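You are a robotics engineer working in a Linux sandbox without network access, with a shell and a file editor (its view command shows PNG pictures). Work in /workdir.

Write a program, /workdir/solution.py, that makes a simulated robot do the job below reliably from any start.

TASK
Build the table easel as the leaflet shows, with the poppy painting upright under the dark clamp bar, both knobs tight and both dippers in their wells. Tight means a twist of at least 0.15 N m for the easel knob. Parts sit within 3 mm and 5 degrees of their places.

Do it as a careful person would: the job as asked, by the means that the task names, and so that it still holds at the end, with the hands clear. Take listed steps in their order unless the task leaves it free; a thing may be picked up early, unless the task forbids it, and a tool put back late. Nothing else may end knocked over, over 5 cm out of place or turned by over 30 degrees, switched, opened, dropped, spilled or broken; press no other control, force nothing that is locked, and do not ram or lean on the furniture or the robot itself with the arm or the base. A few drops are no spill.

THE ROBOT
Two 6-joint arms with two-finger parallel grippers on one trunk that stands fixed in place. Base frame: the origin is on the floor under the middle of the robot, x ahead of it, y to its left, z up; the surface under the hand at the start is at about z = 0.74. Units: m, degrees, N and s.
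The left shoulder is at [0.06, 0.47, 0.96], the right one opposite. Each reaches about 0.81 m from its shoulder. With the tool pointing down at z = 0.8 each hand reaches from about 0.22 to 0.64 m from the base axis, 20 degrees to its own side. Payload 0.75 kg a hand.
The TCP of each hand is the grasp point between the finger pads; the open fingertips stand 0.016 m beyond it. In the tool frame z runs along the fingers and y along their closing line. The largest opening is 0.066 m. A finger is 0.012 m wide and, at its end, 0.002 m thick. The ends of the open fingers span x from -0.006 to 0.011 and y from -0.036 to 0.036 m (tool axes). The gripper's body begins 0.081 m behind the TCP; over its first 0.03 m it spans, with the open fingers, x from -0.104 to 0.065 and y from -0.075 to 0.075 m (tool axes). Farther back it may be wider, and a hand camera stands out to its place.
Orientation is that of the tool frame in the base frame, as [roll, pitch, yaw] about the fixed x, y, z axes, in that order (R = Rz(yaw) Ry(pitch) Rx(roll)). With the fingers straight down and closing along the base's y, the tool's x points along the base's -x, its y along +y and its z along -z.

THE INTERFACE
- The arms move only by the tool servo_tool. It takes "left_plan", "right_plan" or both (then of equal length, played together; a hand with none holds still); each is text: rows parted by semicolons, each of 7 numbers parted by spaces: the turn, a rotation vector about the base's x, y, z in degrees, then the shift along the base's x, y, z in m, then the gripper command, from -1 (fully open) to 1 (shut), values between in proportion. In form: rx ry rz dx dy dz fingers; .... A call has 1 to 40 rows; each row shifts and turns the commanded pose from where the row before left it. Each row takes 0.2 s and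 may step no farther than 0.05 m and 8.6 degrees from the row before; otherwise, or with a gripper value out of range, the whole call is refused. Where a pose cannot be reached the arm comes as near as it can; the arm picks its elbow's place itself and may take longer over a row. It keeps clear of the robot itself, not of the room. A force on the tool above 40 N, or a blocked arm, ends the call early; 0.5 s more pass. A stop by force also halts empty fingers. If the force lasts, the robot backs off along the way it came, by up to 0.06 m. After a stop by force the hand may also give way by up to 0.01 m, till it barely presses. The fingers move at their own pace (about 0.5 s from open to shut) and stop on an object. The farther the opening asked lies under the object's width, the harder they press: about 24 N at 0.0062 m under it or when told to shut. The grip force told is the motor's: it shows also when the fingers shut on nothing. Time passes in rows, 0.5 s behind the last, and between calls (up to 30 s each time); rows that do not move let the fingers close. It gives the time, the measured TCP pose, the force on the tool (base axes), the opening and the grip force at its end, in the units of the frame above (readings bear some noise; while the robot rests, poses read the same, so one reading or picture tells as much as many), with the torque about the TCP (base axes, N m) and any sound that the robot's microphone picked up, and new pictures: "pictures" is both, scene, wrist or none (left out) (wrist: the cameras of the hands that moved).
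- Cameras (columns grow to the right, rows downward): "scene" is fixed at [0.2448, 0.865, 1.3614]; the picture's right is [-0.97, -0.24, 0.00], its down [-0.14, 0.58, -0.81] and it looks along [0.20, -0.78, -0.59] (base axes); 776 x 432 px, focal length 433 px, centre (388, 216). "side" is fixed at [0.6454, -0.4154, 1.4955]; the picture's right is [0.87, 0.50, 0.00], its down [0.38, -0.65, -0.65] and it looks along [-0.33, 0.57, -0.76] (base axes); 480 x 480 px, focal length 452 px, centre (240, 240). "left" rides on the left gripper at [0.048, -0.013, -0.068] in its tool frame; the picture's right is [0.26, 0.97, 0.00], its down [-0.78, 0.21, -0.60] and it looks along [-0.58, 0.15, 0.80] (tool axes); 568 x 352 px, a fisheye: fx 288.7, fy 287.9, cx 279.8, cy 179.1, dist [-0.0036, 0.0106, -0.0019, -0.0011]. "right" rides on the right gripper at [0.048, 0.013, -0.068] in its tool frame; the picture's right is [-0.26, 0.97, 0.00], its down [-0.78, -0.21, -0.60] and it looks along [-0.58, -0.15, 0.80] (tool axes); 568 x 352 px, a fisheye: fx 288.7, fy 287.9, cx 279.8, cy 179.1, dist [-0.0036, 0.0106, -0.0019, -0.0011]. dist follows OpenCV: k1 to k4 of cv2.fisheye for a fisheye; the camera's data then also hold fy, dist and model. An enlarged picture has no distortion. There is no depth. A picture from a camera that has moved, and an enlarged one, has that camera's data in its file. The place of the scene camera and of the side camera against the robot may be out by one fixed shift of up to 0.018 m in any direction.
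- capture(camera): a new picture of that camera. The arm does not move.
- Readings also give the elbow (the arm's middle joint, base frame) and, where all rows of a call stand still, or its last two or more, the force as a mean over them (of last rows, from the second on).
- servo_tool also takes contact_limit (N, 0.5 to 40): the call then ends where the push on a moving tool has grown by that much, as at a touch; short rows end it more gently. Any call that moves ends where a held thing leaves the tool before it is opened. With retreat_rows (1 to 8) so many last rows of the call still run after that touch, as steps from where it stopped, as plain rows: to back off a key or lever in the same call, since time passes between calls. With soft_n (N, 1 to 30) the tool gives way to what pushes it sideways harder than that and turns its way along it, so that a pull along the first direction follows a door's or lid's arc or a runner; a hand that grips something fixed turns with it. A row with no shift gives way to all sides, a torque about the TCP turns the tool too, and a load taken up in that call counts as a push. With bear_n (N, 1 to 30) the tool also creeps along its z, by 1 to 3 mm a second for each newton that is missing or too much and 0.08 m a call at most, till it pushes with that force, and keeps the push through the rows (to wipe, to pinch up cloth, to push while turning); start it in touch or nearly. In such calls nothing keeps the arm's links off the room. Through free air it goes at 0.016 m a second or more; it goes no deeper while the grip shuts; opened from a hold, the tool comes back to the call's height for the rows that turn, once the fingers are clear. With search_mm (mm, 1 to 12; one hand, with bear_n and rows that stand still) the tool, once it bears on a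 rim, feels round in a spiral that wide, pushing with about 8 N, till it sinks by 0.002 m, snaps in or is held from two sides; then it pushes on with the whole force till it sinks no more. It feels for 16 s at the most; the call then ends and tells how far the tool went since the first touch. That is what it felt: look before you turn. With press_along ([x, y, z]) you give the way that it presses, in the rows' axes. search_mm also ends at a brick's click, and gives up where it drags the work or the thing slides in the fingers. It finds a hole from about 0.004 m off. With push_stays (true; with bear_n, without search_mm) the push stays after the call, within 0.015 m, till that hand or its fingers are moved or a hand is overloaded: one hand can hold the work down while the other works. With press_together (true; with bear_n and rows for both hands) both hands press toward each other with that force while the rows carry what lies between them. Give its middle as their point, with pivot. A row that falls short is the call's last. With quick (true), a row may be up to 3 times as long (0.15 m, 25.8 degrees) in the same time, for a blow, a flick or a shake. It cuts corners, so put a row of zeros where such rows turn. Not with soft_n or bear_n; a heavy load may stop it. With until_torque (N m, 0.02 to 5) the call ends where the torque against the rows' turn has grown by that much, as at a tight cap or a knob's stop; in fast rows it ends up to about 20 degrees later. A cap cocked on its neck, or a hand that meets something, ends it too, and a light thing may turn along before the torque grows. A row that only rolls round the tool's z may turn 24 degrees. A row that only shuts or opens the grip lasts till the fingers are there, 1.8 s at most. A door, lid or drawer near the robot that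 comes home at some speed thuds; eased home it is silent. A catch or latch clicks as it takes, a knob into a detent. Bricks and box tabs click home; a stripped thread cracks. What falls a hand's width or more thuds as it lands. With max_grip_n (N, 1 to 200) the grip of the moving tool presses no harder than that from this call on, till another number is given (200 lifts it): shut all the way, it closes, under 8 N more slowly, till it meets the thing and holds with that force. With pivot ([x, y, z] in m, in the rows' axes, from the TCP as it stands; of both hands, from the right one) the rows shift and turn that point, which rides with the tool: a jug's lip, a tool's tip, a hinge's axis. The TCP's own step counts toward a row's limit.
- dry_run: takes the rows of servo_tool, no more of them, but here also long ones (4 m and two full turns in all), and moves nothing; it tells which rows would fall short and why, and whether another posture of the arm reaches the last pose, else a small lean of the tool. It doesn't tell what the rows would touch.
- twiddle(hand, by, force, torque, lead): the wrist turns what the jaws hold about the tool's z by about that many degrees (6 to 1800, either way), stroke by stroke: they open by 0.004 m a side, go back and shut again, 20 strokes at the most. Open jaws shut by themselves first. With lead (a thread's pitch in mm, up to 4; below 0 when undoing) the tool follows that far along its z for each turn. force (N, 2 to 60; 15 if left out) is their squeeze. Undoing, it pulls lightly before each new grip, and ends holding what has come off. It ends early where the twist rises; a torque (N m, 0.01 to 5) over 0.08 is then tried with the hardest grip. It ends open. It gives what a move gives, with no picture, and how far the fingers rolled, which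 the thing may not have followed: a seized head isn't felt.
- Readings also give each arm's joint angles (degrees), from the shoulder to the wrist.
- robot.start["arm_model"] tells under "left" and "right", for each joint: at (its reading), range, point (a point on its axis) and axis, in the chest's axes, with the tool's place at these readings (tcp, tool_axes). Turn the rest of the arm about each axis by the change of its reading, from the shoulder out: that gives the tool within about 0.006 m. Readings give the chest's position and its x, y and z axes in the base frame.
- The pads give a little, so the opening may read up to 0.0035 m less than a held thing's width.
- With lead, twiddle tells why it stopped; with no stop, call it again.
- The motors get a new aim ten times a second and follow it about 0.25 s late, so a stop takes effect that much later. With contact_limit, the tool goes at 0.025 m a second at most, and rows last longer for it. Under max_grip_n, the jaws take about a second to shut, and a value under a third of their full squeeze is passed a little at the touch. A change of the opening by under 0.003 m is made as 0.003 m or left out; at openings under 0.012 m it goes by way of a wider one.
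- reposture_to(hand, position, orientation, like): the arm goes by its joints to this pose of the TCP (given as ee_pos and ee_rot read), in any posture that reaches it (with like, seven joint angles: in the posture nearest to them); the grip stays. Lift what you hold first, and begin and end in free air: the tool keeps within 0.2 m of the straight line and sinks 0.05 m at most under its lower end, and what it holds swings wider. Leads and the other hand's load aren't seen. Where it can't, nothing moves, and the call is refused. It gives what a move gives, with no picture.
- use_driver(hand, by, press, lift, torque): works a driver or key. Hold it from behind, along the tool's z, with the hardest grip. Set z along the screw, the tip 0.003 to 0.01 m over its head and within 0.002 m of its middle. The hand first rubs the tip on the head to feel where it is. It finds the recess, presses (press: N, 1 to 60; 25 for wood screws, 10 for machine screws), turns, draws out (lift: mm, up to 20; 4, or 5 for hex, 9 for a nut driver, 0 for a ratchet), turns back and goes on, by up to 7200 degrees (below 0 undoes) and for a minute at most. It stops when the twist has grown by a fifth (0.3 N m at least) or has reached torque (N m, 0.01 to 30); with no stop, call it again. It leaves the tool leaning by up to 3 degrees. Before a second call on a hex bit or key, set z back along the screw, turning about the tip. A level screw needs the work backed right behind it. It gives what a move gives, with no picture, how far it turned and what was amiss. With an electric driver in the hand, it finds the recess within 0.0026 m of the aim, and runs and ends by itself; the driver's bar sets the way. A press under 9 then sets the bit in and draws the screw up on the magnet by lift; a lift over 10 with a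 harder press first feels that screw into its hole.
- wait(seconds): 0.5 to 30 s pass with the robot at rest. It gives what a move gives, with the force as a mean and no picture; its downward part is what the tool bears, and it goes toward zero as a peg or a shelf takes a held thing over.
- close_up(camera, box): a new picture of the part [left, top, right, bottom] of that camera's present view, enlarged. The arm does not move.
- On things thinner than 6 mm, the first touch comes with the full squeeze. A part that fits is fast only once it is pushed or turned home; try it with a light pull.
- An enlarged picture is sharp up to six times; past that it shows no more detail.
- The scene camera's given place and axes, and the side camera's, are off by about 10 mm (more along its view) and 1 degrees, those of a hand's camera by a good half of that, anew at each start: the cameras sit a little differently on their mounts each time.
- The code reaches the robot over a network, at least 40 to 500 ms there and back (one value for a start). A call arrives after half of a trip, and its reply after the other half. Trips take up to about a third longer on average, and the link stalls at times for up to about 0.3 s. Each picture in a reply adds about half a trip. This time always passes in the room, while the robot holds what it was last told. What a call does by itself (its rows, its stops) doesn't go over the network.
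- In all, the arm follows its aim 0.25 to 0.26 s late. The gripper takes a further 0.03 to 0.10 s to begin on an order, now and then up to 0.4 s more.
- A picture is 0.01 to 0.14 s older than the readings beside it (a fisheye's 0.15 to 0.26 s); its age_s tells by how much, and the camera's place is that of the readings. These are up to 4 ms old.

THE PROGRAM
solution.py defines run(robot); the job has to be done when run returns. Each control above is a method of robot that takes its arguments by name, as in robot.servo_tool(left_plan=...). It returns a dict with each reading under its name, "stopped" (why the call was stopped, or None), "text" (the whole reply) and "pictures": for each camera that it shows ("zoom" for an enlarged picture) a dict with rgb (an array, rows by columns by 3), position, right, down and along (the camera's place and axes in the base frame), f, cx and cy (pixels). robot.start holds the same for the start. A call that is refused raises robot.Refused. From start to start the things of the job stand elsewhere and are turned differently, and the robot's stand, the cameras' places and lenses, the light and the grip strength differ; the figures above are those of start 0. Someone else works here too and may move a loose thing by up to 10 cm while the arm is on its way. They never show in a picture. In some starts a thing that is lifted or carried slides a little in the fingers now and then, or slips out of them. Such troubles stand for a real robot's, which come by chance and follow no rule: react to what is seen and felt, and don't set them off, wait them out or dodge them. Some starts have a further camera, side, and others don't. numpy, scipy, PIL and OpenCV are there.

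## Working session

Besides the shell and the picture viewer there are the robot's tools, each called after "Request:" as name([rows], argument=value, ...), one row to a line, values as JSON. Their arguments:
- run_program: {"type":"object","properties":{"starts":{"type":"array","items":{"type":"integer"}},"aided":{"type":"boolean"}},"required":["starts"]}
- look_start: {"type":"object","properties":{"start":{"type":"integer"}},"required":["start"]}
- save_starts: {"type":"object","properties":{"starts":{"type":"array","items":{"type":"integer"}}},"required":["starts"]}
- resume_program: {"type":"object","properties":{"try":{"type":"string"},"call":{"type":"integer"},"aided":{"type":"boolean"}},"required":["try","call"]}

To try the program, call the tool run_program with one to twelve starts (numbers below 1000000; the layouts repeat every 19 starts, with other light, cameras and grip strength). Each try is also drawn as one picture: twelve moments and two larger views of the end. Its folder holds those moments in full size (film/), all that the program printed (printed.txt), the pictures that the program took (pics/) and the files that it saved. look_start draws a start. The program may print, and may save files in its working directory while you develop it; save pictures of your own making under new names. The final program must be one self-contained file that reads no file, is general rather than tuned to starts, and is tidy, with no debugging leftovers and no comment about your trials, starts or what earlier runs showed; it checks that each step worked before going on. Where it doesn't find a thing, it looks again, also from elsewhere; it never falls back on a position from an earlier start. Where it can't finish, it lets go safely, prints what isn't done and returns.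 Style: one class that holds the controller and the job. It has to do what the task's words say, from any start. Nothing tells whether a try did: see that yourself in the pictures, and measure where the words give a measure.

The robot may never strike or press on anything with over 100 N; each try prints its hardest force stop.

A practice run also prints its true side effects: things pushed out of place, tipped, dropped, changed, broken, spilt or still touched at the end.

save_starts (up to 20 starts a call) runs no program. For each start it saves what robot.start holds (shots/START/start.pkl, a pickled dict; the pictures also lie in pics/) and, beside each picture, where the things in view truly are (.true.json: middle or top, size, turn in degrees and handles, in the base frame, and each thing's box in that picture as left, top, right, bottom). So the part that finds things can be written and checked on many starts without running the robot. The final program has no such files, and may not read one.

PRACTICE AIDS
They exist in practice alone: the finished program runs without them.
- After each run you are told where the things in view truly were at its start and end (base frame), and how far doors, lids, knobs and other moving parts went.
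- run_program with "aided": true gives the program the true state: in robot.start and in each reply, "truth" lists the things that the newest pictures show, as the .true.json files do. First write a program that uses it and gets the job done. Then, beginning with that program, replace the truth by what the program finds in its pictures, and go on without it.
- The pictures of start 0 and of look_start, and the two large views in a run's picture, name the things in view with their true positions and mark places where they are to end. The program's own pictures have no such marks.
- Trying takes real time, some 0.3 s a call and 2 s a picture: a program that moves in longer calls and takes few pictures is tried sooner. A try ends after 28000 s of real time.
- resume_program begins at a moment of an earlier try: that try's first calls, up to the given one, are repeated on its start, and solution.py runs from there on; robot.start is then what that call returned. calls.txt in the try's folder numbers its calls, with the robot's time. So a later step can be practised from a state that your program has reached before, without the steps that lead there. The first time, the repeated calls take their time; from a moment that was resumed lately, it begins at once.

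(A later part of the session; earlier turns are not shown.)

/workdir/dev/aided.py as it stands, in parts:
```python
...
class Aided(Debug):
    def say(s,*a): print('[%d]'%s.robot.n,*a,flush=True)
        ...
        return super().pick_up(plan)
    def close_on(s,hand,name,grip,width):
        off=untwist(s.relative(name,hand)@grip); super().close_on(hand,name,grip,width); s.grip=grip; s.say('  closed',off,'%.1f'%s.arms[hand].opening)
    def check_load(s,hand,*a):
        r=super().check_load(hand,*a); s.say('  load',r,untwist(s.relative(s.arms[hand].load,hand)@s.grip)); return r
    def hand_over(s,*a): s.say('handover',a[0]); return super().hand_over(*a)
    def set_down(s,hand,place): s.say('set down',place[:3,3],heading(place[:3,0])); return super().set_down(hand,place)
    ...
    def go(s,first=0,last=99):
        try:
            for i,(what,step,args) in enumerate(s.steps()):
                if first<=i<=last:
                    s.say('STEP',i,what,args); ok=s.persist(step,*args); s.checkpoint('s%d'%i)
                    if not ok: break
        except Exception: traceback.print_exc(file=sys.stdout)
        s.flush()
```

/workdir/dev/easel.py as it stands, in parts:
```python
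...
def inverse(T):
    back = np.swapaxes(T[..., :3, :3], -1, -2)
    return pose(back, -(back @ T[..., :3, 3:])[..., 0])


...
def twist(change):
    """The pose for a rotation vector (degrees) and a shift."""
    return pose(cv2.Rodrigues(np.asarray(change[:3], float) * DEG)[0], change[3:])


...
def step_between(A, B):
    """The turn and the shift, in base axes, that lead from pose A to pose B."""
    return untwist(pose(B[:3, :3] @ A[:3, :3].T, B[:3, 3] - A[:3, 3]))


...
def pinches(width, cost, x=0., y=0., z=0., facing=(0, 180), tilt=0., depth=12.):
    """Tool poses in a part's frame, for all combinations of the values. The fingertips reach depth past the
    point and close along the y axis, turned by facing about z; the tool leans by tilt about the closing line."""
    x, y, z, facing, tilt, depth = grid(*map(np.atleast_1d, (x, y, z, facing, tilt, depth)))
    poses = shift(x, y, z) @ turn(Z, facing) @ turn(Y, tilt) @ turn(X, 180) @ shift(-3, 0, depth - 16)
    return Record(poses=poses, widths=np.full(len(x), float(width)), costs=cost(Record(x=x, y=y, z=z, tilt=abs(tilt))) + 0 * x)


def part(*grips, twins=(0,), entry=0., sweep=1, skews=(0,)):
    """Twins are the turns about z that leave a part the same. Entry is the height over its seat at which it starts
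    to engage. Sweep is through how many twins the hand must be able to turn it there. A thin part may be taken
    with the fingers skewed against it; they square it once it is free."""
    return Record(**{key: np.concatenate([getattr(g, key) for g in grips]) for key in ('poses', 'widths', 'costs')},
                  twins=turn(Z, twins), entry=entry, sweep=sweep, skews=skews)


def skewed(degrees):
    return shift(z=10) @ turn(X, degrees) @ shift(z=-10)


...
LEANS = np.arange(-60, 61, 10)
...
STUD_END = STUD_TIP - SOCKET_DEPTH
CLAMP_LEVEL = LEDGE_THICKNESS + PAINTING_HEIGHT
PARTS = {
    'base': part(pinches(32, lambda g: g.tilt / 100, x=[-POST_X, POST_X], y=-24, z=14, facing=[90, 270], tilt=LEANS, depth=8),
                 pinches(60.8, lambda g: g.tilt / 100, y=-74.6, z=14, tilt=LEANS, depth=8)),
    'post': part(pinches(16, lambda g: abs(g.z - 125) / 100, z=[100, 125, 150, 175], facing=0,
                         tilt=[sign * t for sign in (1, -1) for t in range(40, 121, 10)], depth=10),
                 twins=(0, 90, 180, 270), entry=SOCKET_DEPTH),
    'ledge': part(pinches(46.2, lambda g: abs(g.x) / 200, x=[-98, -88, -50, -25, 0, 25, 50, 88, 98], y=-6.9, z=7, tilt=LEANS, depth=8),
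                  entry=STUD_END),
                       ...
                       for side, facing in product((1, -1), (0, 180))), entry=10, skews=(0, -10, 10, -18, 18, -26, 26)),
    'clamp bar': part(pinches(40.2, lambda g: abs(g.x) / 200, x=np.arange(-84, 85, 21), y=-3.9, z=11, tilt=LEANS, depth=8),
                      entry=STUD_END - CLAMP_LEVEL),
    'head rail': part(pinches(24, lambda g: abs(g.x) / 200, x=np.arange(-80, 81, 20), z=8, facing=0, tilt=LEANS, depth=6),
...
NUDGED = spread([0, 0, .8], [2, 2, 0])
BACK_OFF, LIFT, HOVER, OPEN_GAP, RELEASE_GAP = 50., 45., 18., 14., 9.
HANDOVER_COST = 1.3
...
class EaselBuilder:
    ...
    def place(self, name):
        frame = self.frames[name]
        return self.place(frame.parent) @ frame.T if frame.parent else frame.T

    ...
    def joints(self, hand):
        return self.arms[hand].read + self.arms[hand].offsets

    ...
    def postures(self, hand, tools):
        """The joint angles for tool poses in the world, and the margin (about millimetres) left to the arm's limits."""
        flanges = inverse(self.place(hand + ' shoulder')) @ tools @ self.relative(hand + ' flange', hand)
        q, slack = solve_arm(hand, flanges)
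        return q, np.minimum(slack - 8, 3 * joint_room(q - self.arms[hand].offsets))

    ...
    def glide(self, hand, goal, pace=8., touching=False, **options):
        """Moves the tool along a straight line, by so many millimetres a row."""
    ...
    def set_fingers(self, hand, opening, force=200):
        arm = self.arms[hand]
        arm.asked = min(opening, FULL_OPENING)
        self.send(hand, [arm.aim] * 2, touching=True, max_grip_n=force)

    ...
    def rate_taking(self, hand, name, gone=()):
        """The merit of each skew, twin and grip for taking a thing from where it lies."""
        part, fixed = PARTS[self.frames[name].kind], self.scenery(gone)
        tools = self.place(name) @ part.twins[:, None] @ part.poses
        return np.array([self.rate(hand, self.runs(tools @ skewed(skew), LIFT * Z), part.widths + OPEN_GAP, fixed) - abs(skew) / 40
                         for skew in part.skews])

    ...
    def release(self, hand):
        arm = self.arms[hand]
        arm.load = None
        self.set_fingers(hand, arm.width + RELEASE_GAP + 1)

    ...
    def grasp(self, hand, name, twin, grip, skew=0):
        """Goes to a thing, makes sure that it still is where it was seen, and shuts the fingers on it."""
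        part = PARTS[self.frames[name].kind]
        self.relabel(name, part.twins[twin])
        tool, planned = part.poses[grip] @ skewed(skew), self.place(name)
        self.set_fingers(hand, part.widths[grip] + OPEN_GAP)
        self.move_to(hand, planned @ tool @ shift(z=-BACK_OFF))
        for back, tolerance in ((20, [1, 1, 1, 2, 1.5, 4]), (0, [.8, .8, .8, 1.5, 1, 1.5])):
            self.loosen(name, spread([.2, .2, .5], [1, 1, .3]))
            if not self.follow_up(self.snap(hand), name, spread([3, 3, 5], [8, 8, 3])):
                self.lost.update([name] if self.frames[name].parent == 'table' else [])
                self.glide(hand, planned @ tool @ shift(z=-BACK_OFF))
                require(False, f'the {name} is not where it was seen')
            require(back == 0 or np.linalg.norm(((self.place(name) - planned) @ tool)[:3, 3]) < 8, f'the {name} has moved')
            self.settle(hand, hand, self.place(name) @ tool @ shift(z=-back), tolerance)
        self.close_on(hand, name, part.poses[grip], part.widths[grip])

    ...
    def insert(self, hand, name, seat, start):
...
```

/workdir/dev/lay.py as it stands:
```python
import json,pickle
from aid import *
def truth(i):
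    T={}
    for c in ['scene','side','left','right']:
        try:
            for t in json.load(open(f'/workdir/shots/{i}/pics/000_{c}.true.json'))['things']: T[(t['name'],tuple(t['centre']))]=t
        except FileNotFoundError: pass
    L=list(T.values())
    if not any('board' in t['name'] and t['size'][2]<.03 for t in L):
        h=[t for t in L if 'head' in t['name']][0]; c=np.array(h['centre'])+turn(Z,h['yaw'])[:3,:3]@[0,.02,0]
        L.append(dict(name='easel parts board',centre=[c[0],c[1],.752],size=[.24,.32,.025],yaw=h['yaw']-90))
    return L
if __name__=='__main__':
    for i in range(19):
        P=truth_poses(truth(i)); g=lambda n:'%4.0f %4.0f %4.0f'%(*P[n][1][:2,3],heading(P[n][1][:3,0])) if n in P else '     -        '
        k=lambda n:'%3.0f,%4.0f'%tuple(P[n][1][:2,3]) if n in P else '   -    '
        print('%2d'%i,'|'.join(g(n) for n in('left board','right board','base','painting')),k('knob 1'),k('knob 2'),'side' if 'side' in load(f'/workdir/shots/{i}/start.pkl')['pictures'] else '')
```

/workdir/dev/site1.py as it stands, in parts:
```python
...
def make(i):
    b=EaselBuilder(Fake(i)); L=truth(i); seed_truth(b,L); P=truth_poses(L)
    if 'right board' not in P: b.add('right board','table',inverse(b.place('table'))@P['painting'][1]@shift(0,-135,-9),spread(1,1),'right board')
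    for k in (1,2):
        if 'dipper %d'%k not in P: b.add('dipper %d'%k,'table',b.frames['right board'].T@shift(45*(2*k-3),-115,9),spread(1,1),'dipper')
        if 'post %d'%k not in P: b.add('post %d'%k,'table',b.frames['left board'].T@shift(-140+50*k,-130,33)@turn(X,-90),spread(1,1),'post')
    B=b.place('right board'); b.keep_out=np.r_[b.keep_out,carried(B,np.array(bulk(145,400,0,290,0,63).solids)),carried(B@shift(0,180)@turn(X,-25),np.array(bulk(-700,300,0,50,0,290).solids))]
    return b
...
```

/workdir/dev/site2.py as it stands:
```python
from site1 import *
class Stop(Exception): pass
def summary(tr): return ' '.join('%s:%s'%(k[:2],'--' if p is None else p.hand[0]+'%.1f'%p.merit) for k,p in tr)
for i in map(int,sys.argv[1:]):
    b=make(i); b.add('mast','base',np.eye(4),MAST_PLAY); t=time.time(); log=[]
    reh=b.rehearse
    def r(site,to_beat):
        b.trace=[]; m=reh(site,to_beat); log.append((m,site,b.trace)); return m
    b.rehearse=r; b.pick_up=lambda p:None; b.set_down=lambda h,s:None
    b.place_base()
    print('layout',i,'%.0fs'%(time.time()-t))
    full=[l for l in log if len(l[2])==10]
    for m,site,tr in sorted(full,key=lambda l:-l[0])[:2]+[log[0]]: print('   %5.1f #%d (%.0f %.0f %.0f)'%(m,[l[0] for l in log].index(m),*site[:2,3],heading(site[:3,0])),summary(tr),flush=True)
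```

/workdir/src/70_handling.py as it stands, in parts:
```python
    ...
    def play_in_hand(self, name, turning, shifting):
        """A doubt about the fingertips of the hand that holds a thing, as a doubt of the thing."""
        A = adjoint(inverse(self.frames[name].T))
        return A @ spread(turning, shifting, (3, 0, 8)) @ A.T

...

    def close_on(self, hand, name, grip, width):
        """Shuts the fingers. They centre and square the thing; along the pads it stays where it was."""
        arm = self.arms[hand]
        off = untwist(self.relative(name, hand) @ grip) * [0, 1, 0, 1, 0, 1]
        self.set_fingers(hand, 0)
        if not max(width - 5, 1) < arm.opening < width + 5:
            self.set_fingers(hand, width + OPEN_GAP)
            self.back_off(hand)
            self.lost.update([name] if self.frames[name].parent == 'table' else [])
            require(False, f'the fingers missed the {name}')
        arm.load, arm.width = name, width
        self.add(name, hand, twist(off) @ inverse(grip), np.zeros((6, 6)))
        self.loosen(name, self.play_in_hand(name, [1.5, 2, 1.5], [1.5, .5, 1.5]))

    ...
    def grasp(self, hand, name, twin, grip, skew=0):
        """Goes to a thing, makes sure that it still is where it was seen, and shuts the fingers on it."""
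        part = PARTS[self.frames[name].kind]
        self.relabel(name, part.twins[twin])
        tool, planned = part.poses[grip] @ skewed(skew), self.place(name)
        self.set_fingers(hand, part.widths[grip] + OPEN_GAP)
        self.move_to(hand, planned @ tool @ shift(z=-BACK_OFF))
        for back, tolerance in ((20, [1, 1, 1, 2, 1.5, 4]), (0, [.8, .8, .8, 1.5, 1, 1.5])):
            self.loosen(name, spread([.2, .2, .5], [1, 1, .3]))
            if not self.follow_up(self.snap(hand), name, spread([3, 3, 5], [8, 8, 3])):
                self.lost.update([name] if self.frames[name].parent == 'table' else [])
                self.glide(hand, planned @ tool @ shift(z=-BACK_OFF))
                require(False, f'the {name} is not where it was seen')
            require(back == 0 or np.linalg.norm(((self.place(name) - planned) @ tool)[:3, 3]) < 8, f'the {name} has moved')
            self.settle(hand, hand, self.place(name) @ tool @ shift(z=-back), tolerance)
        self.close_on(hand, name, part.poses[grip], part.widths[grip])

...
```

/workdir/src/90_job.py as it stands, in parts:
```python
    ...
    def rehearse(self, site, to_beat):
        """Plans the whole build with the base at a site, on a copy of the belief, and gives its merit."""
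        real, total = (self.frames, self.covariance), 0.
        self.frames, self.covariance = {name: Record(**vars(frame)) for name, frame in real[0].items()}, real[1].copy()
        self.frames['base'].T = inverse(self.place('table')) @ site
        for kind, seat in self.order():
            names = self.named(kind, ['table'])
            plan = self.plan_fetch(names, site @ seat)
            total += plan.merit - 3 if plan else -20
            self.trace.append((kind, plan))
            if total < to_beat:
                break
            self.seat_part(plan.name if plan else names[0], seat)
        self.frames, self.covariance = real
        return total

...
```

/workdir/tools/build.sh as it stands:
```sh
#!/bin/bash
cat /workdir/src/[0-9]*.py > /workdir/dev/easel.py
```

View /workdir/view/a.png

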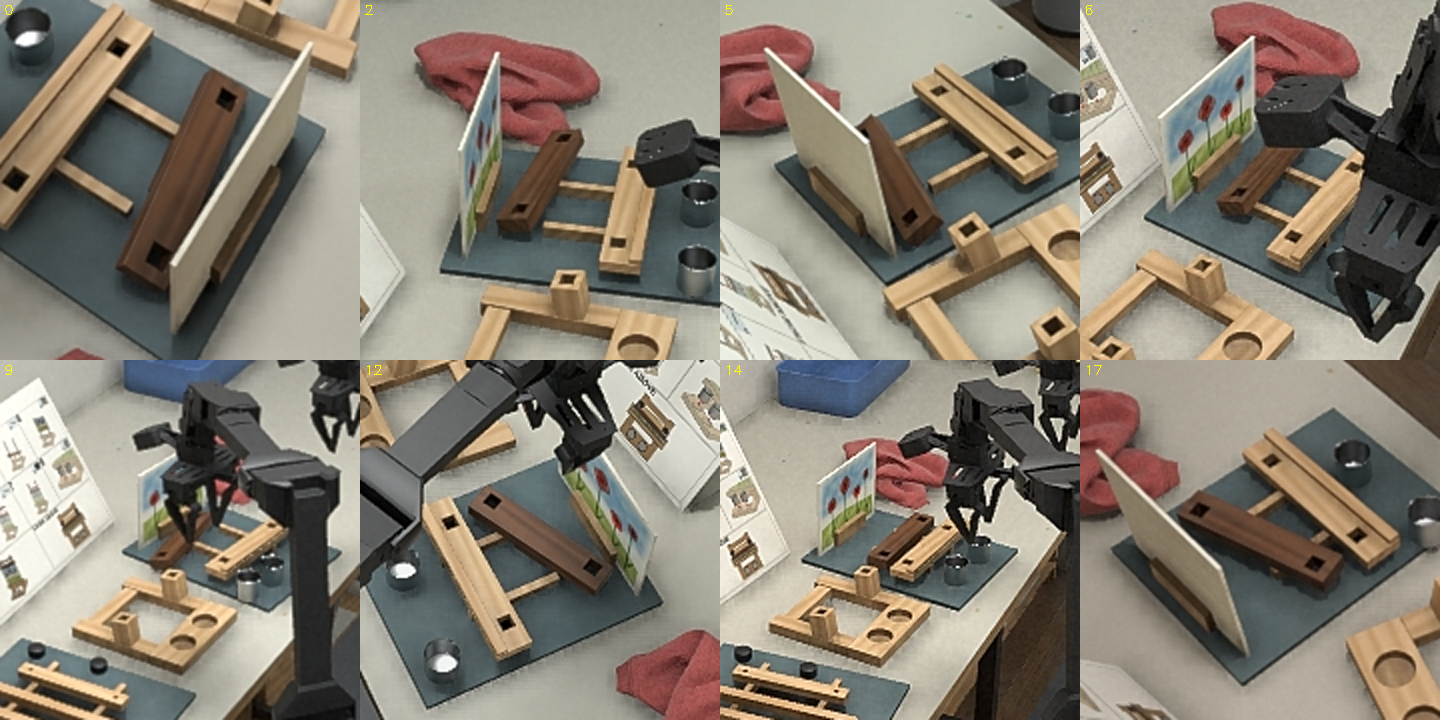

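```bash
cd /workdir; python - <<'E'
import re,glob
for p in glob.glob('src/*.py'):
    s=open(p).read()
    s=s.replace("BACK_OFF, LIFT, HOVER, OPEN_GAP, RELEASE_GAP = 50., 45., 18., 14., 9.","BACK_OFF, LIFT, HOVER, GAP = 50., 45., 18., 10.")
    s=s.replace("part.widths + OPEN_GAP, fixed) - abs(skew) / 40","part.widths + GAP + abs(skew) / 3, fixed)\n                         - abs(skew) / 40")
    s=s.replace("self.set_fingers(hand, part.widths[grip] + OPEN_GAP)","self.set_fingers(hand, part.widths[grip] + GAP + abs(skew) / 3)")
    s=s.replace("arm.width + RELEASE_GAP + 1","arm.width + GAP")
    s=s.replace("OPEN_GAP","GAP").replace("RELEASE_GAP","GAP")
    s=s.replace("""    'clamp bar': part(pinches(40.2, lambda g: abs(g.x) / 200, x=np.arange(-84, 85, 21), y=-3.9, z=11, tilt=LEANS, depth=8),
                      entry=STUD_END - CLAMP_LEVEL),""","""    'clamp bar': part(pinches(40.2, lambda g: abs(g.x) / 200 + (g.z - 11) / 20, x=np.arange(-84, 85, 21), y=-3.9, z=[11, 17], tilt=LEANS, depth=8),
                      entry=STUD_END - CLAMP_LEVEL, skews=(0, -10, 10, -20, 20)),""")
    s=s.replace("""    'ledge': part(pinches(46.2, lambda g: abs(g.x) / 200, x=[-98, -88, -50, -25, 0, 25, 50, 88, 98], y=-6.9, z=7, tilt=LEANS, depth=8),""",
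    """    'ledge': part(pinches(46.2, lambda g: abs(g.x) / 200, x=[-102, -92, -50, -25, 0, 25, 50, 92, 102], y=-6.9, z=8, tilt=LEANS, depth=8),""")
    open(p,'w').write(s)
E
tools/build.sh; cd dev; cat > t3.py <<'E'
from site1 import *
for i in (0,2,5,6,9,12,14,17):
    b=make(i); out=''
    for n in ('ledge','clamp bar'):
        gone=['ledge','painting'] if n=='clamp bar' else []
        t=b.rate_taking('right',n,gone)[:,0]; P=PARTS[n]
        out+=' | %s '%n[:2]+str((t>-9).sum(1))+str((t-P.costs).max(1))
        if n=='clamp bar': k=np.argmax(t[0]-P.costs); out+=str(P.poses[k][:3,3])+str(P.poses[k][:3,2])
    print(i,out)
E
python t3.py
```

```text
0  | le [106][1.32] | cl [ 0  8  6 26 31][-inf 0.4  0.37 0.52 0.52][-92.43  -3.9   12.4 ][ 0.87 -0.   -0.5 ]
2  | le [77][1.32] | cl [70 72 70 31 30][1.12 0.77 0.78 0.14 0.28][18.16 -3.9  19.06][ 0.64  0.   -0.77]
5  | le [114][1.32] | cl [ 0  0  1 19 21][ -inf  -inf -0.59  0.31  0.45][-92.43  -3.9   12.4 ][ 0.87 -0.   -0.5 ]
6  | le [115][1.32] | cl [172 147 140 106 117][1.21 0.98 1.01 0.77 0.78][19.43 -3.9  19.4 ][-0.17 -0.   -0.98]
9  | le [93][1.32] | cl [ 0  0  0  9 18][-inf -inf -inf 0.06 0.1 ][-92.43  -3.9   12.4 ][ 0.87 -0.   -0.5 ]
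12  | le [100][1.32] | cl [278 238 244 181 209][1.32 1.11 1.11 0.98 0.98][-2.84 -3.9  19.06][ 0.64  0.   -0.77]
14  | le [13][0.79] | cl [142 116 116  85 108][1.32 1.09 1.09 0.98 0.98][-1.4  -3.9  19.43][ 0.5   0.   -0.87]
17  | le [81][1.32] | cl [276 212 205  99 113][1.32 1.09 1.09 0.78 0.78][-0.08 -3.9  19.54][-0.34 -0.   -0.94]
```

```bash
cd /workdir; python - <<'E'
def sub(p,a,b):
    s=open(p).read(); assert a in s,(p,a); open(p,'w').write(s.replace(a,b))
sub('src/90_job.py',"            self.trace.append((kind, plan))\n","")
sub('src/70_handling.py','''    def close_on(self, hand, name, grip, width):
        """Shuts the fingers. They centre and square the thing; along the pads it stays where it was."""''','''    def close_on(self, hand, name, grip, width, skew):
        """Shuts the fingers. They centre the thing and square it, unless they are much skewed against it;
        along the pads it stays where it was."""''')
sub('src/70_handling.py',"< arm.opening < width + 5:","< arm.opening < width + 5 + abs(skew) / 3:")
sub('src/70_handling.py',"            self.set_fingers(hand, width + GAP)\n","            self.set_fingers(hand, width + GAP + abs(skew) / 3)\n")
sub('src/70_handling.py',"twist(off) @ inverse(grip), np.zeros((6, 6)))","twist(off) @ inverse(grip @ skewed(skew / 2)), np.zeros((6, 6)))")
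sub('src/70_handling.py',"self.play_in_hand(name, [1.5, 2, 1.5], [1.5, .5, 1.5])","self.play_in_hand(name, [1.5 + abs(skew) / 2, 2, 1.5 + abs(skew) / 8], [1.5, .5, 1.5])")
sub('src/70_handling.py',"self.close_on(hand, name, part.poses[grip], part.widths[grip])","self.close_on(hand, name, part.poses[grip], part.widths[grip], skew)")
sub('dev/aided.py',"def close_on(s,hand,name,grip,width):","def close_on(s,hand,name,grip,width,skew):")
sub('dev/aided.py',"super().close_on(hand,name,grip,width)","super().close_on(hand,name,grip,width,skew)")
sub('dev/aided.py',"    def hand_over(","""    def glide(s,hand,goal,*a,**k):
        q0=s.joints(hand); want=s.postures(hand,goal)[0]; r=super().glide(hand,goal,*a,**k)
        if s.verbose: s.say('      glide',r,'dq',want-q0,'miss q',s.joints(hand)-want,'miss',step_between(goal,s.place(hand)),'lead',s.arms[hand].aim-s.arms[hand].read)
        return r
    verbose=True
    def hand_over(""")
sub('dev/aided.py',"s.say('STEP',i,what,args)","s.say('STEP',i,what)")
sub('dev/site2.py',"    b.rehearse=r;","""    pf=b.plan_fetch
    def f(names,seat): p=pf(names,seat); b.trace.append((names[0],p)); return p
    b.plan_fetch=f; b.rehearse=r;""")
E
tools/build.sh; cat > solution.py <<'E'
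import sys; sys.path.insert(0,'/workdir/dev')
from aided import *
def run(robot):
    b=Aided(robot,'/workdir/runs/023_start11/ck_surveyed.pk'); b.go()
E
```

```text
(no output)
```

Request:
resume_program(try="023_start11", call=68, aided=true)

```text
start 11: the program ran to its end; ended at 2156 s after 1379 calls; force stops 0; side effects: none; picture: runs/024_start11/film.png
truly, at the start (base frame, m): easel base middle [0.45, 0.095, 0.773], turned -92.0 degrees; easel post middle [0.389, 0.451, 0.773], turned -85.0 degrees; water dipper middle [0.289, -0.127, 0.769], turned -85.0 degrees; easel post middle [0.394, 0.401, 0.773], turned -85.0 degrees; water dipper middle [0.297, -0.217, 0.769], turned -85.0 degrees; easel ledge middle [0.366, -0.165, 0.776], turned -85.0 degrees; poppy painting middle [0.542, -0.15, 0.824], turned -85.0 degrees; easel clamp bar middle [0.444, -0.159, 0.771], turned -85.0 degrees; easel head rail middle [0.399, 0.342, 0.772], turned 5.0 degrees; easel knob middle [0.41, 0.272, 0.758], turned 39.0 degrees; easel knob middle [0.519, 0.3, 0.758], turned -159.0 degrees; easel parts board middle [0.408, -0.162, 0.759], turned -85.0 degrees; easel parts board middle [0.397, 0.361, 0.752], turned -85.0 degrees
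truly, at the end (base frame, m): easel base middle [0.342, 0.08, 0.773], turned -95.0 degrees; easel post middle [0.365, 0.002, 0.896], turned 175.0 degrees; water dipper middle [0.271, 0.122, 0.769], turned 70.0 degrees; easel post middle [0.378, 0.152, 0.896], turned 175.0 degrees; water dipper middle [0.265, 0.052, 0.769], turned -110.0 degrees; easel ledge middle [0.35, 0.079, 0.815], turned -95.0 degrees; poppy painting middle [0.359, 0.081, 0.893], turned -95.0 degrees; easel clamp bar middle [0.382, 0.077, 0.971], turned -95.0 degrees; easel head rail middle [0.394, 0.076, 1.011], turned 85.0 degrees; easel knob middle [0.39, 0.0, 1.026], turned 5.0 degrees; easel knob middle [0.403, 0.15, 1.026], turned -98.0 degrees; easel parts board middle [0.397, 0.361, 0.752], turned -85.0 degrees
 0.07 -0.21 -0.07 -0.13  0.49 -1.1 ] lead [ 0.02 -1.57 -0.03 -0.12  0.1   0.03]
[1415]   closed [-0.23 -0.   -0.03  0.31  0.03 -1.17] 41.1
[1416]       glide True dq [-0.05 -6.98 -1.29 -3.04  7.97  3.75] miss q [-0.05  0.46 -0.13 -0.14 -0.32  0.36] miss [-0.15 -0.03 -0.37  1.28 -0.   -2.3 ] lead [-0.1  -1.57 -0.57  0.02  0.1  -0.1 ]
[1418]   load True [-0.63 -0.82  0.11  0.93 -0.08 -4.86]
[1421]   load True [-0.59  0.18  0.11  0.51 -0.09 -4.74]
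[1423]   load True [-0.59  0.21  0.11  0.5  -0.1  -4.72]
[1426]   inspect True [0.32 0.32 1.94 0.63 0.26 0.32]
[1429]   inspect True [0.27 0.27 1.94 0.37 0.2  0.29]
[1430]       glide True dq [-0.09  0.02  1.8   0.92 -2.67 -0.43] miss q [ 0.03 -0.02 -0.29 -0.21  0.18  0.33] miss [ 0.05 -0.16 -0.19  0.62  0.85  1.6 ] lead [-0.15 -0.26  0.1   0.12 -0.35 -0.1 ]
[1432]   load True [-0.67  0.19  0.12  0.49 -0.13 -4.74]
[1433]       glide True dq [-0.05  0.17  0.37  0.3  -0.52 -0.41] miss q [-0.02  0.11  0.1   0.1  -0.13  0.13] miss [-0.03  0.13 -0.2  -0.19 -0.34 -1.51] lead [-0.13 -0.11  0.    0.02 -0.22 -0.1 ]
[1434]       glide True dq [ 0.03  0.75  0.12 -0.05 -0.95 -0.21] miss q [-0.07  0.08  0.19  0.08 -0.01 -0.31] miss [-0.22  0.11  0.2  -0.1  -1.36 -1.74] lead [-0.06 -0.08 -0.09 -0.2  -0.34  0.21]
[1435]       glide True dq [ 0.08  0.92 -0.02 -0.03 -1.16  0.22] miss q [-0.06 -0.17  0.21  0.05  0.23 -0.21] miss [-0.22  0.11  0.14 -0.22 -1.46  0.52] lead [ 0.21  0.17 -0.3  -0.17 -0.58  0.31]
[1437]   load True [-0.58  0.8   0.11  0.65 -0.09 -4.86]
[1438]       glide True dq [-0.03  0.1   0.48  0.37 -1.35 -0.17] miss q [ 0.02 -0.07 -0.28 -0.16  0.58 -0.47] miss [-0.27 -0.11  0.59  0.04 -0.16  1.76] lead [ 0.13  0.07  0.38  0.28 -0.93  0.37]
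[1439]       glide True dq [-0.02  0.38  0.31  0.18 -0.92  0.44] miss q [-0.03 -0.36  0.11  0.18 -0.09 -0.51] miss [ 0.36 -0.09  0.37  0.16  0.83  3.08] lead [ 0.16  0.36 -0.01 -0.06 -0.26  0.61]
[1439]   lowered [ 0.06  0.37  0.38 -1.05  0.14 -2.94] [1.3, 0.2, 10.5]
[1440]       glide True dq [ 0.  0. -0. -0.  0.  0.] miss q [ 0.01 -0.    0.02  0.02 -0.09 -0.  ] miss [ 0.07 -0.02 -0.    0.    0.23 -0.  ] lead [ 0.14  0.   -0.03 -0.08 -0.17  0.1 ]
[1442]       glide True dq [-0.34 -6.46  2.08 -0.19  4.39  0.07] miss q [-0.07  0.51  0.1  -0.02 -0.01 -0.06] miss [-0.56  0.21 -0.01  0.02 -1.89 -5.4 ] lead [-0.08 -2.04 -0.   -0.1   0.1   0.1 ]
[1447]   inspect True [0.43 0.35 0.5  0.39 0.29 0.36]
[1447]   seated True [-0.1  -0.18 -0.   -0.12  0.03 -0.86]
== s10 call 1447 t=2156 cpu=79
```

```bash
cd /workdir; grep -v glide runs/024*/printed.txt | cut -c1-200
```

```text
[68] STEP 0 base
[68] pick {'merit': -6.5, 'name': 'base', 'hand': 'left', 'twin': '0', 'grip': '6', 'skew': '0', 'site': '[[ -0.     1.     0.   346.11]\n [ -1.    -0.     0.    69.66]\n [  0.     0.     1.   739.69]
[80]   closed [ 0.1  -0.1   0.21 -0.29 -0.39  0.05] 31.7
[83]   load True [ 0.32  0.27  0.09  0.14  0.21 -0.4 ]
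[83] set down [346.11  69.66 739.69] -90.00000000000001
[86]   load True [ 0.41  0.17  0.09  0.05  0.21 -0.43]
== s0 call 94 t=221 cpu=52
[94] STEP 1 post
[94] pick {'name': 'post 1', 'hand': 'left', 'skew': '0', 'twin': '3', 'grip': '23', 'ease': 1.4, 'merit': 2.9} [  6.   0. 128.] [-1. -0. -0.]
[105]   closed [ 0.01 -0.23  0.02 -1.03  0.67 -0.38] 15.1
[108]   load True [ 0.1   0.67 -0.15 -2.3   0.07 -1.21]
[111]   load True [ 0.6   0.05 -0.02 -0.96  0.15 -1.18]
[113]   load True [ 0.93 -0.19  0.04 -0.49  0.23 -0.91]
[116]   inspect True [0.19 0.4  0.71 1.71 0.53 1.14]
[119]   inspect True [0.16 0.21 0.58 0.28 0.26 0.32]
[122]   load True [ 0.74  0.01  0.05 -1.56  0.22 -0.81]
[126]   load True [ 0.84 -0.64  0.21 -1.34  0.21 -1.04]
[131]   load True [ 0.95 -0.37  0.07 -0.87  0.24 -1.01]
[133]   lowered [ 0.09  0.69  0.1  -2.44 -1.   -0.52] [-1.9, 4.7, 9.6]
[140]   inspect True [0.64 0.19 0.65 0.43 0.94 1.06]
[140]   seated True [ 0.26  0.13  0.06 -0.02 -0.03 -1.33]
== s1 call 140 t=301 cpu=54
[140] STEP 2 post
[140] pick {'name': 'post 2', 'hand': 'left', 'skew': '0', 'twin': '3', 'grip': '21', 'ease': 1.38, 'merit': 2.88} [  4.61   0.   129.87] [-0.94 -0.   -0.34]
[150]   closed [ 0.12 -0.    0.1  -0.12 -0.18 -1.02] 15.1
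[153]   load True [ 0.06  0.83 -0.07 -0.04  0.07 -1.53]
[156]   load True [ 0.09 -0.27  0.14  0.14  0.   -1.57]
[158]   load True [ 0.11 -0.41  0.19  0.17 -0.02 -1.57]
[161]   inspect True [0.22 0.39 0.8  1.03 0.78 0.99]
[164]   inspect True [0.2  0.28 0.63 0.64 0.55 0.75]
[167]   load True [ 0.2   0.05  0.16 -0.12  0.06 -1.34]
[171]   load True [ 0.2   0.11  0.35  0.01  0.01 -1.64]
[176]   load True [ 0.22  0.32  0.36  0.04  0.   -1.75]
[178]   lowered [-0.05  0.54  0.13 -1.61 -0.79 -0.38] [-0.8, 3.4, 9.3]
[185]   inspect True [0.25 0.42 0.63 0.53 0.59 1.61]
[185]   seated True [ 0.1  -0.02  0.04  0.   -0.   -0.12]
== s2 call 185 t=374 cpu=55
[185] STEP 3 ledge
[185] pick {'name': 'ledge', 'hand': 'right', 'skew': '0', 'twin': '0', 'grip': '121', 'ease': 1.42, 'merit': 1.03} [ 5.56 -6.9  14.49] [-0.34  0.   -0.94]
[197]   closed [-0.23  0.26 -0.19  1.32  0.51 -0.44] 45.4
[200]   load True [ 0.75  0.49  0.28  0.96  0.09 -0.21]
[200] handover right
[203]   load True [ 1.23  0.16  0.48  1.32  0.1  -0.09]
[213]   closed [-0.25 -0.29 -0.23 -1.45  0.24 -1.28] 45.4
[218]   load True [-0.51  2.2   0.1  -0.49  0.12 -0.66]
[221]   load True [-0.76  3.87 -0.07 -0.36  0.15 -0.36]
[223]   load True [-0.67  2.43  0.17 -0.02  0.12 -0.86]
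[226]   inspect True [0.59 0.39 0.49 1.59 2.09 0.64]
[229]   inspect True [0.52 0.32 0.3  1.37 1.92 0.46]
[232]   inspect False [0.52 0.31 0.29 1.36 1.91 0.46]
[235]   inspect True [0.51 0.31 0.28 1.34 1.9  0.45]
[238]   inspect True [0.47 0.3  0.26 1.32 1.88 0.44]
[241]   inspect True [0.46 0.29 0.25 1.31 1.87 0.43]
[244]   load True [-0.43  1.3   0.11 -0.79  0.13 -1.61]
[249]   load True [-0.29  0.83  0.01 -0.87  0.15 -1.63]
[254]   load True [-0.32  1.68 -0.06 -0.73  0.16 -0.89]
[262]   load True [-0.4   2.3  -0.01 -0.71  0.15 -0.66]
[264]   lowered [ 0.6  -1.01  0.29  1.33  1.16  1.25] [-1.0, 2.1, 9.1]
[271]   inspect True [0.64 0.37 0.29 0.36 0.37 0.84]
[271]   seated True [-0.09  0.3  -0.19  0.04  0.31 -0.67]
== s3 call 271 t=524 cpu=58
[271] STEP 4 painting
[271] pick {'name': 'painting', 'hand': 'right', 'skew': '0', 'twin': '0', 'grip': '200', 'ease': 1.36, 'merit': 2.33} [ 97.9    0.   149.29] [-0.5  -0.   -0.87]
[280]   closed [ 0.07 -0.25  0.32 -0.64 -0.79 -0.98] 3.2
[283]   load True [ 1.08  1.06  0.11 -1.25  0.2  -0.79]
[287]   load True [ 0.75 -0.15 -0.34 -0.2   0.16 -1.72]
[289]   load True [ 0.69 -0.61 -0.45  0.15  0.2  -2.2 ]
[292]   inspect True [0.43 0.38 0.33 0.62 0.6  0.57]
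[295]   inspect True [0.4  0.31 0.29 0.44 0.5  0.46]
[298]   load True [ 0.59  0.49 -0.07 -0.9  -0.08 -0.73]
[305]   load True [ 0.59  0.63 -0.09 -1.12 -0.07 -0.77]
[307]   lowered [ 0.14  0.8  -0.3  -2.29  2.93  1.05] [5.1, 0.4, 11.3]
[314]   inspect True [0.37 0.42 0.27 0.93 0.37 1.01]
[314]   seated True [-0.39 -0.02  0.01 -0.85  0.21  0.12]
== s4 call 314 t=598 cpu=60
[314] STEP 5 clamp bar
[314] pick {'name': 'clamp bar', 'hand': 'right', 'skew': '0', 'twin': '0', 'grip': '270', 'ease': 1.4, 'merit': 2.16} [23.84 -3.9  19.06] [-0.64 -0.   -0.77]
[325]   closed [ 0.21  0.02  0.5   1.    0.55 -1.2 ] 39.4
[328]   load True [ 0.16  0.26  0.74  1.41 -0.16 -1.81]
[331]   load True [ 0.08  0.25  0.73  1.48 -0.22 -1.79]
[333]   load True [ 0.07  0.27  0.73  1.39 -0.23 -1.75]
[336]   inspect True [0.5  0.27 0.27 1.24 1.4  0.44]
[339]   inspect True [0.45 0.26 0.25 1.06 1.38 0.41]
[342]   inspect True [0.43 0.25 0.23 1.05 1.36 0.41]
[345]   inspect True [0.41 0.25 0.23 1.03 1.36 0.39]
[348]   inspect True [0.41 0.25 0.22 1.03 1.36 0.39]
[351]   inspect True [0.4  0.25 0.22 1.02 1.35 0.39]
[355]   load True [ 0.17  0.49  0.41  1.34 -0.14 -1.7 ]
[362]   load True [ 0.16  0.53  0.43  1.37 -0.15 -1.77]
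[367]   load True [ 0.17  0.45  0.45  1.27 -0.14 -1.61]
[370]   load True [ 0.12  0.32  0.43  1.09 -0.11 -1.37]
[373]   lowered [ 0.29  1.05 -0.08 -0.61 -1.93  0.49] [4.7, 3.7, 6.1]
[380]   inspect True [0.57 0.38 0.39 0.35 0.46 0.68]
[380]   seated True [-0.78  0.04 -0.2   0.08  0.14 -0.09]
== s5 call 380 t=715 cpu=62
[380] STEP 6 head rail
[380] pick {'name': 'head rail', 'hand': 'left', 'skew': '0', 'twin': '1', 'grip': '55', 'ease': 1.4, 'merit': 2.9} [-7.6   0.   15.16] [ 0.5  -0.   -0.87]
[391]   closed [ 0.05  0.01  0.12  0.07 -0.22 -0.79] 23.0
[394]   load True [-0.05  0.02  0.19  1.05  0.01 -0.75]
[398]   load True [ 0.17  0.47  0.19  0.11  0.05 -0.7 ]
[400]   load True [ 0.34  0.6   0.27 -0.09  0.09 -0.73]
[403]   inspect False [1.82 2.15 0.61 1.76 1.13 2.14]
[406]   inspect True [1.18 0.31 0.29 0.66 0.88 0.56]
[409]   inspect True [0.97 0.27 0.26 0.62 0.77 0.53]
[413]   load True [ 0.89  0.38  0.69  0.04  0.17 -0.6 ]
[417]   load True [ 0.83  0.12  0.69  0.11  0.16 -0.46]
[421]   load True [ 0.71  0.17  0.69  1.25  0.13 -0.85]
[423]   lowered [ 0.31 -1.47  0.15  1.33 -0.78  1.29] [5.2, -1.8, 9.8]
[430]   inspect True [0.57 0.29 0.29 0.34 0.43 0.61]
[430]   seated True [ 0.7   0.04 -0.11  0.01 -0.06 -0.49]
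== s6 call 430 t=797 cpu=63
[430] STEP 7 knob
[430] pick {'name': 'knob 2', 'hand': 'left', 'skew': '0', 'twin': '3', 'grip': '11', 'ease': 1.26, 'merit': 1.88} [ 1.52  0.   20.19] [-0.77 -0.   -0.64]
  !! call 433 servo_tool stopped in row 23 (left hand): the arm was blocked (forearm on something outside); the commanded pose is now the measured one ["left joints allow a turn about the tool's z of:
  !! call 434 servo_tool stopped in row 7 (left hand): the arm was blocked (forearm on something outside); the commanded pose is now the measured one ["left joints allow a turn about the tool's z of: 
  !! call 435 servo_tool stopped in row 7 (left hand): the arm was blocked (forearm on something outside); the commanded pose is now the measured one ["left joints allow a turn about the tool's z of: 
setback: the left arm found no clear way
[435] pick {'name': 'knob 1', 'hand': 'left', 'skew': '0', 'twin': '4', 'grip': '11', 'ease': 1.27, 'merit': 1.9} [ 1.52  0.   20.19] [-0.77 -0.   -0.64]
[449]   closed [-0.08 -0.17  0.35 -0.71  0.63 -1.41] 26.7
[452]   load True [-0.27 -0.25  0.14 -2.18 -0.27 -1.6 ]
[455]   load True [-0.81 -0.13  0.77 -1.83 -0.41 -0.39]
[457]   load True [-0.89 -0.26  0.91 -1.91 -0.38 -0.27]
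[460]   inspect True [0.57 0.58 1.94 0.98 0.65 0.47]
[463]   inspect True [0.53 0.55 1.94 0.48 0.57 0.46]
[467]   load True [-0.76  0.1   0.72 -1.8  -0.4  -0.63]
[475]   load True [-0.72  2.02  0.71 -2.25 -0.37 -0.45]
[477]   lowered [-0.38  0.99  0.22 -0.35  0.1   7.25] [1.2, -0.9, 8.0]
   stroke 30.0 [[0.08], [-0.05]] 26.700000000000003
   stroke 60.0 [[0.06], [0.15]] 27.0
   stroke 90.0 [[0.14], [-0.03]] 26.700000000000003
   stroke 120.0 [[0.08], [0.13]] 26.700000000000003
   stroke 150.0 [[0.1], [0.05]] 26.700000000000003
   stroke 180.0 [[0.08], [0.01]] 26.5
   stroke 210.0 [[0.14], [0.06]] 26.700000000000003
   stroke 240.0 [[0.08], [0.06]] 27.0
   stroke 270.0 [[0.13], [0.09]] 26.5
   stroke 300.0 [[0.13], [0.23]] 26.5
   stroke 330.0 [[0.1], [0.15]] 25.7
   stroke 360.0 [[0.11], [-0.01]] 26.3
   stroke 390.0 [[0.1], [0.07]] 26.3
   stroke 420.0 [[0.12], [0.0]] 26.1
   stroke 450.0 [[0.08], [0.14]] 26.3
   stroke 480.0 [[0.12], [-0.02]] 26.700000000000003
   stroke 510.0 [[0.13], [0.11]] 26.5
   stroke 540.0 [[0.13], [0.16]] 26.3
   stroke 570.0 [[0.12], [0.19]] 26.700000000000003
   stroke 600.0 [[0.12], [0.18]] 26.3
   stroke 630.0 [[0.09], [0.18]] 26.3
   stroke 660.0 [[0.1], [0.05]] 26.5
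   stroke 690.0 [[0.1], [0.25]] 26.3
   stroke 720.0 [[0.1], [0.1]] 25.5
   stroke 750.0 [[0.11], [0.14]] 25.0
   stroke 780.0 [[0.1], [0.12]] 26.3
   stroke 810.0 [[0.13], [0.22]] 26.1
   stroke 840.0 [[0.1], [0.16]] 26.3
   stroke 870.0 [[0.13], [-0.06]] 25.6
   stroke 900.0 [[0.09], [0.18]] 25.4
   stroke 930.0 [[0.09], [0.18]] 25.7
   stroke 960.0 [[0.07], [0.15]] 26.4
   stroke 990.0 [[0.15], [0.22]] 26.4
   stroke 1020.0 [[0.09], [0.17]] 26.1
   stroke 1050.0 [[0.09], [0.05]] 26.700000000000003
   stroke 1080.0 [[0.11], [0.03]] 26.5
   stroke 1110.0 [[0.11], [-0.03]] 27.0
   stroke 1140.0 [[0.12], [0.11]] 26.5
   stroke 1170.0 [[0.1], [0.16]] 26.5
   stroke 1200.0 [[0.14], [0.08]] 27.0
   stroke 1230.0 [[0.13], [0.15]] 26.4
   stroke 1260.0 [[0.13], [0.19]] 26.5
   stroke 1290.0 [[0.11], [0.05]] 26.700000000000003
   stroke 1320.0 [[0.13], [0.16]] 26.4
   stroke 1350.0 [[0.07], [0.25]] 26.700000000000003
   stroke 1380.0 [[0.12], [0.08]] 25.9
   stroke 1410.0 [[0.11], [0.29]] 25.7
   stroke 1440.0 [[0.17], [0.16]] 26.4
   stroke 1470.0 [[0.06], [0.05]] 25.7
   stroke 1500.0 [[0.12], [0.24]] 26.3
   stroke 1530.0 [[0.11], [0.0]] 26.0
   stroke 1560.0 [[0.15], [0.14]] 26.3
   stroke 1590.0 [[0.09], [0.3]] 26.4
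   stroke 1620.0 [[0.12], [0.11]] 26.4
   stroke 1650.0 [[0.11], [0.21]] 25.7
   stroke 1680.0 [[0.13], [0.26]] 26.0
   stroke 1710.0 [[0.12], [0.17]] 26.5
   stroke 1740.0 [[0.14], [0.31]] 26.3
   stroke 1770.0 [[0.12], [0.26]] 26.700000000000003
   stroke 1800.0 [[0.16], [0.32]] 26.5
   stroke 1830.0 [[0.08], [0.15]] 25.7
   stroke 1860.0 [[0.11], [0.32]] 26.3
   stroke 1890.0 [[0.1], [0.18]] 26.5
   stroke 1920.0 [[0.12], [0.15]] 26.3
   stroke 1950.0 [[0.07], [0.11]] 25.7
   stroke 1980.0 [[0.15], [0.16]] 26.5
   stroke 2010.0 [[0.11], [0.35]] 26.4
   stroke 2040.0 [[0.12, 0.1, 0.12, 0.18], [0.1, 0.05, 0.04, 0.22]] 25.5
   stroke 2070.0 [[0.11, 0.14, 0.16, 0.15], [0.13, 0.23, 0.3, 0.33]] 25.9
   stroke 2100.0 [[0.12, 0.15, 0.13, 0.11], [0.02, 0.13, 0.15, 0.19]] 26.3
   stroke 2130.0 [[0.13, 0.08, 0.11, 0.13], [0.07, 0.14, 0.24, 0.29]] 25.4
   stroke 2160.0 [[0.08, 0.11, 0.11, 0.14], [-0.04, 0.06, 0.02, 0.2]] 25.7
   stroke 2190.0 [[0.12, 0.15, 0.18, 0.17], [0.07, 0.17, 0.21, 0.23]] 26.5
   stroke 2220.0 [[0.24, 0.35, 0.36, 0.35], [0.13, 0.23, 0.19, 0.27]] 23.8
   stroke 2250.0 [[0.34, 0.38, 0.37, 0.4], [0.18, 0.09, 0.21, 0.35]] 23.099999999999998
   stroke 2280.0 [[0.33, 0.29, 0.37, 0.4], [0.28, 0.09, 0.23, 0.46]] 23.099999999999998
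   stroke 2310.0 [[0.17, 0.28, 0.36, 0.51], [0.13, 0.12, 0.24, 0.39]] 23.400000000000002
   stroke 2340.0 [[0.38, 0.26, 0.36, 0.44], [0.17, 0.13, 0.35, 0.47]] 23.7
   stroke 2370.0 [[0.35, 0.25, 0.24, 0.47], [0.19, 0.11, 0.2, 0.4]] 23.400000000000002
   stroke 2400.0 [[0.24, 0.35, 0.36, 0.46], [0.15, 0.31, 0.31, 0.37]] 23.3
   stroke 2430.0 [[0.2, 0.32, 0.37, 0.33], [0.1, 0.25, 0.36, 0.35]] 23.400000000000002
   stroke 2460.0 [[0.32, 0.42, 0.32, 0.25], [0.22, 0.37, 0.33, 0.15]] 23.5
   stroke 2490.0 [[0.28, 0.36, 0.33, 0.38], [0.19, 0.33, 0.25, 0.22]] 23.3
[1183]   inspect True [0.49 0.41 0.5  0.3  0.35 0.44]
[1183]   seated True [ 0.13 -0.36 -0.   -0.2   0.36 -1.02]
== s7 call 1183 t=1674 cpu=72
[1183] STEP 8 knob
[1183] pick {'name': 'knob 2', 'hand': 'left', 'skew': '0', 'twin': '17', 'grip': '7', 'ease': 1.23, 'merit': 2.15} [-2.17  0.   19.95] [-0.17 -0.   -0.98]
[1198]   closed [ 0.27  0.2  -0.2   0.87 -0.94  0.82] 26.7
[1201]   load True [ 1.46  1.77 -0.17  0.5   0.59  1.08]
[1204]   load True [ 1.05 -0.56 -0.05  1.23  0.59  0.64]
[1206]   load True [ 0.63 -0.64  0.02  1.19  0.53  0.72]
[1209]   inspect True [0.6  0.85 1.95 0.85 0.53 0.45]
[1212]   inspect True [0.51 0.6  1.95 0.57 0.45 0.43]
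[1216]   load True [ 0.84  1.73 -0.06  0.76  0.51  0.55]
[1220]   load True [ 0.7  -0.76 -0.01  1.25  0.51  0.68]
[1222]   lowered [ 0.63  0.62  0.15 -1.36  0.1   5.11] [6.6, -5.7, 14.9]
   stroke 180.0 [[0.08], [0.04]] 26.700000000000003
   stroke 360.0 [[0.12], [0.07]] 26.700000000000003
   stroke 540.0 [[0.06], [0.03]] 26.700000000000003
   stroke 720.0 [[0.04], [0.01]] 26.5
   stroke 900.0 [[0.11], [0.08]] 26.5
   stroke 1080.0 [[0.07], [-0.01]] 26.700000000000003
   stroke 1260.0 [[0.14], [0.11]] 26.5
   stroke 1440.0 [[0.06], [0.01]] 26.5
   stroke 1620.0 [[0.08], [0.03]] 26.5
   stroke 1800.0 [[0.07], [-0.02]] 26.5
   stroke 1980.0 [[0.09], [0.03]] 26.5
   stroke 2160.0 [[0.08, 0.06, 0.09, 0.08, 0.05, 0.08, 0.06, 0.01, 0.08, 0.08, 0.1, 0.08, 0.09, 0.08, 0.09, 0.07, 0.11, 0.1, 0.12, 0.13], [0.02, 0.01, 0.04, 0.04, -0.01, 0.03, 0.04, -0.01, 0.05, 0.01,
   stroke 2200.0 [[0.19, 0.23, 0.35, 0.34, 0.41], [0.13, 0.18, 0.32, 0.31, 0.38]] 27.0
   stroke 2232.0 [[0.22, 0.29, 0.38, 0.29], [0.18, 0.26, 0.37, 0.26]] 26.700000000000003
   stroke 2264.0 [[0.25, 0.28, 0.3, 0.36], [0.21, 0.24, 0.26, 0.31]] 26.700000000000003
[1357]   inspect False [0.6  0.45 0.5  0.38 0.46 0.7 ]
[1360]   inspect True [0.54 0.42 0.5  0.36 0.34 0.45]
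[1360]   seated True [-0.1   0.3  -0.    0.09  0.17 -0.6 ]
== s8 call 1360 t=2000 cpu=75
[1360] STEP 9 dipper
[1360] pick {'name': 'dipper 1', 'hand': 'right', 'skew': '0', 'twin': '1', 'grip': '4', 'ease': 1.49, 'merit': 2.5} [-5.21  0.   35.55] [ 0.34 -0.   -0.94]
[1369]   closed [-0.09 -0.13 -0.28 -1.06  0.08 -0.32] 41.3
[1372]   load True [ 0.24 -1.13  0.08 -0.79  0.07 -1.84]
[1376]   load True [-0.79  2.84 -0.34 -0.26  0.04 -2.47]
[1378]   load True [-1.5   2.02 -0.59 -0.28 -0.03 -2.46]
[1381]   inspect True [0.43 0.48 1.94 0.54 0.31 0.46]
[1384]   inspect True [0.35 0.35 1.94 0.34 0.27 0.35]
[1388]   load True [-1.29  0.08 -0.51 -0.3  -0.02 -2.35]
[1393]   load True [-1.19 -2.03 -0.51  0.61  0.04 -3.01]
[1395]   lowered [-0.2  -0.46 -0.03  2.63 -1.16  1.32] [-1.3, -8.6, 8.3]
[1403]   inspect True [0.51 0.42 0.5  0.38 0.37 0.5 ]
[1403]   seated True [-0.5  -0.58 -0.    0.01  0.19 -1.83]
== s9 call 1403 t=2080 cpu=77
[1403] STEP 10 dipper
[1403] pick {'name': 'dipper 2', 'hand': 'right', 'skew': '0', 'twin': '1', 'grip': '7', 'ease': 1.47, 'merit': 2.82} [-1.74  0.   37.41] [-0.17 -0.   -0.98]
[1415]   closed [-0.23 -0.   -0.03  0.31  0.03 -1.17] 41.1
[1418]   load True [-0.63 -0.82  0.11  0.93 -0.08 -4.86]
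[1421]   load True [-0.59  0.18  0.11  0.51 -0.09 -4.74]
[1423]   load True [-0.59  0.21  0.11  0.5  -0.1  -4.72]
[1426]   inspect True [0.32 0.32 1.94 0.63 0.26 0.32]
[1429]   inspect True [0.27 0.27 1.94 0.37 0.2  0.29]
[1432]   load True [-0.67  0.19  0.12  0.49 -0.13 -4.74]
[1437]   load True [-0.58  0.8   0.11  0.65 -0.09 -4.86]
[1439]   lowered [ 0.06  0.37  0.38 -1.05  0.14 -2.94] [1.3, 0.2, 10.5]
[1447]   inspect True [0.43 0.35 0.5  0.39 0.29 0.36]
[1447]   seated True [-0.1  -0.18 -0.   -0.12  0.03 -0.86]
== s10 call 1447 t=2156 cpu=79
```

```bash
cd /workdir; for d in runs/006* runs/007* runs/023* runs/024*; do echo $d $(ls $d/pics | wc -l) pics $(wc -l < $d/calls.txt) calls; ls -l --time-style=full-iso -tr $d $d/pics | awk 'NF>8{print substr($7,1,8)}' | sort | sed -n '1p;$p' | tr '\n' ' '; echo; done; ls -l --time-style=full-iso runs/024*/ck_* | awk '{print substr($7,1,8),$9}' | sort; awk '{print $4}' runs/024*/calls.txt | sort | uniq -c
```

```text
runs/006_start10 128 pics 170 calls
00:00:00 21:07:11 
runs/006_start11 112 pics 156 calls
00:00:00 21:06:46 
runs/006_start8 112 pics 154 calls
00:00:00 21:06:37 
runs/007_start10 8 pics 242 calls
00:00:00 21:27:08 
runs/007_start11 8 pics 242 calls
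00:00:00 21:26:48 
runs/007_start8 8 pics 242 calls
00:00:00 21:26:54 
runs/023_start11 128 pics 231 calls
00:00:00 00:14:02 
runs/024_start11 444 pics 1447 calls
00:00:00 01:26:31 
00:52:17 runs/024_start11/ck_s0.pk
00:53:32 runs/024_start11/ck_s1.pk
00:54:37 runs/024_start11/ck_s2.pk
00:57:08 runs/024_start11/ck_s3.pk
00:58:26 runs/024_start11/ck_s4.pk
00:59:53 runs/024_start11/ck_s5.pk
01:00:53 runs/024_start11/ck_s6.pk
01:15:09 runs/024_start11/ck_s7.pk
01:21:40 runs/024_start11/ck_s8.pk
01:23:29 runs/024_start11/ck_s9.pk
01:25:02 runs/024_start11/ck_s10.pk
    223 capture
     21 close_up
    963 servo_tool
    240 wait
```

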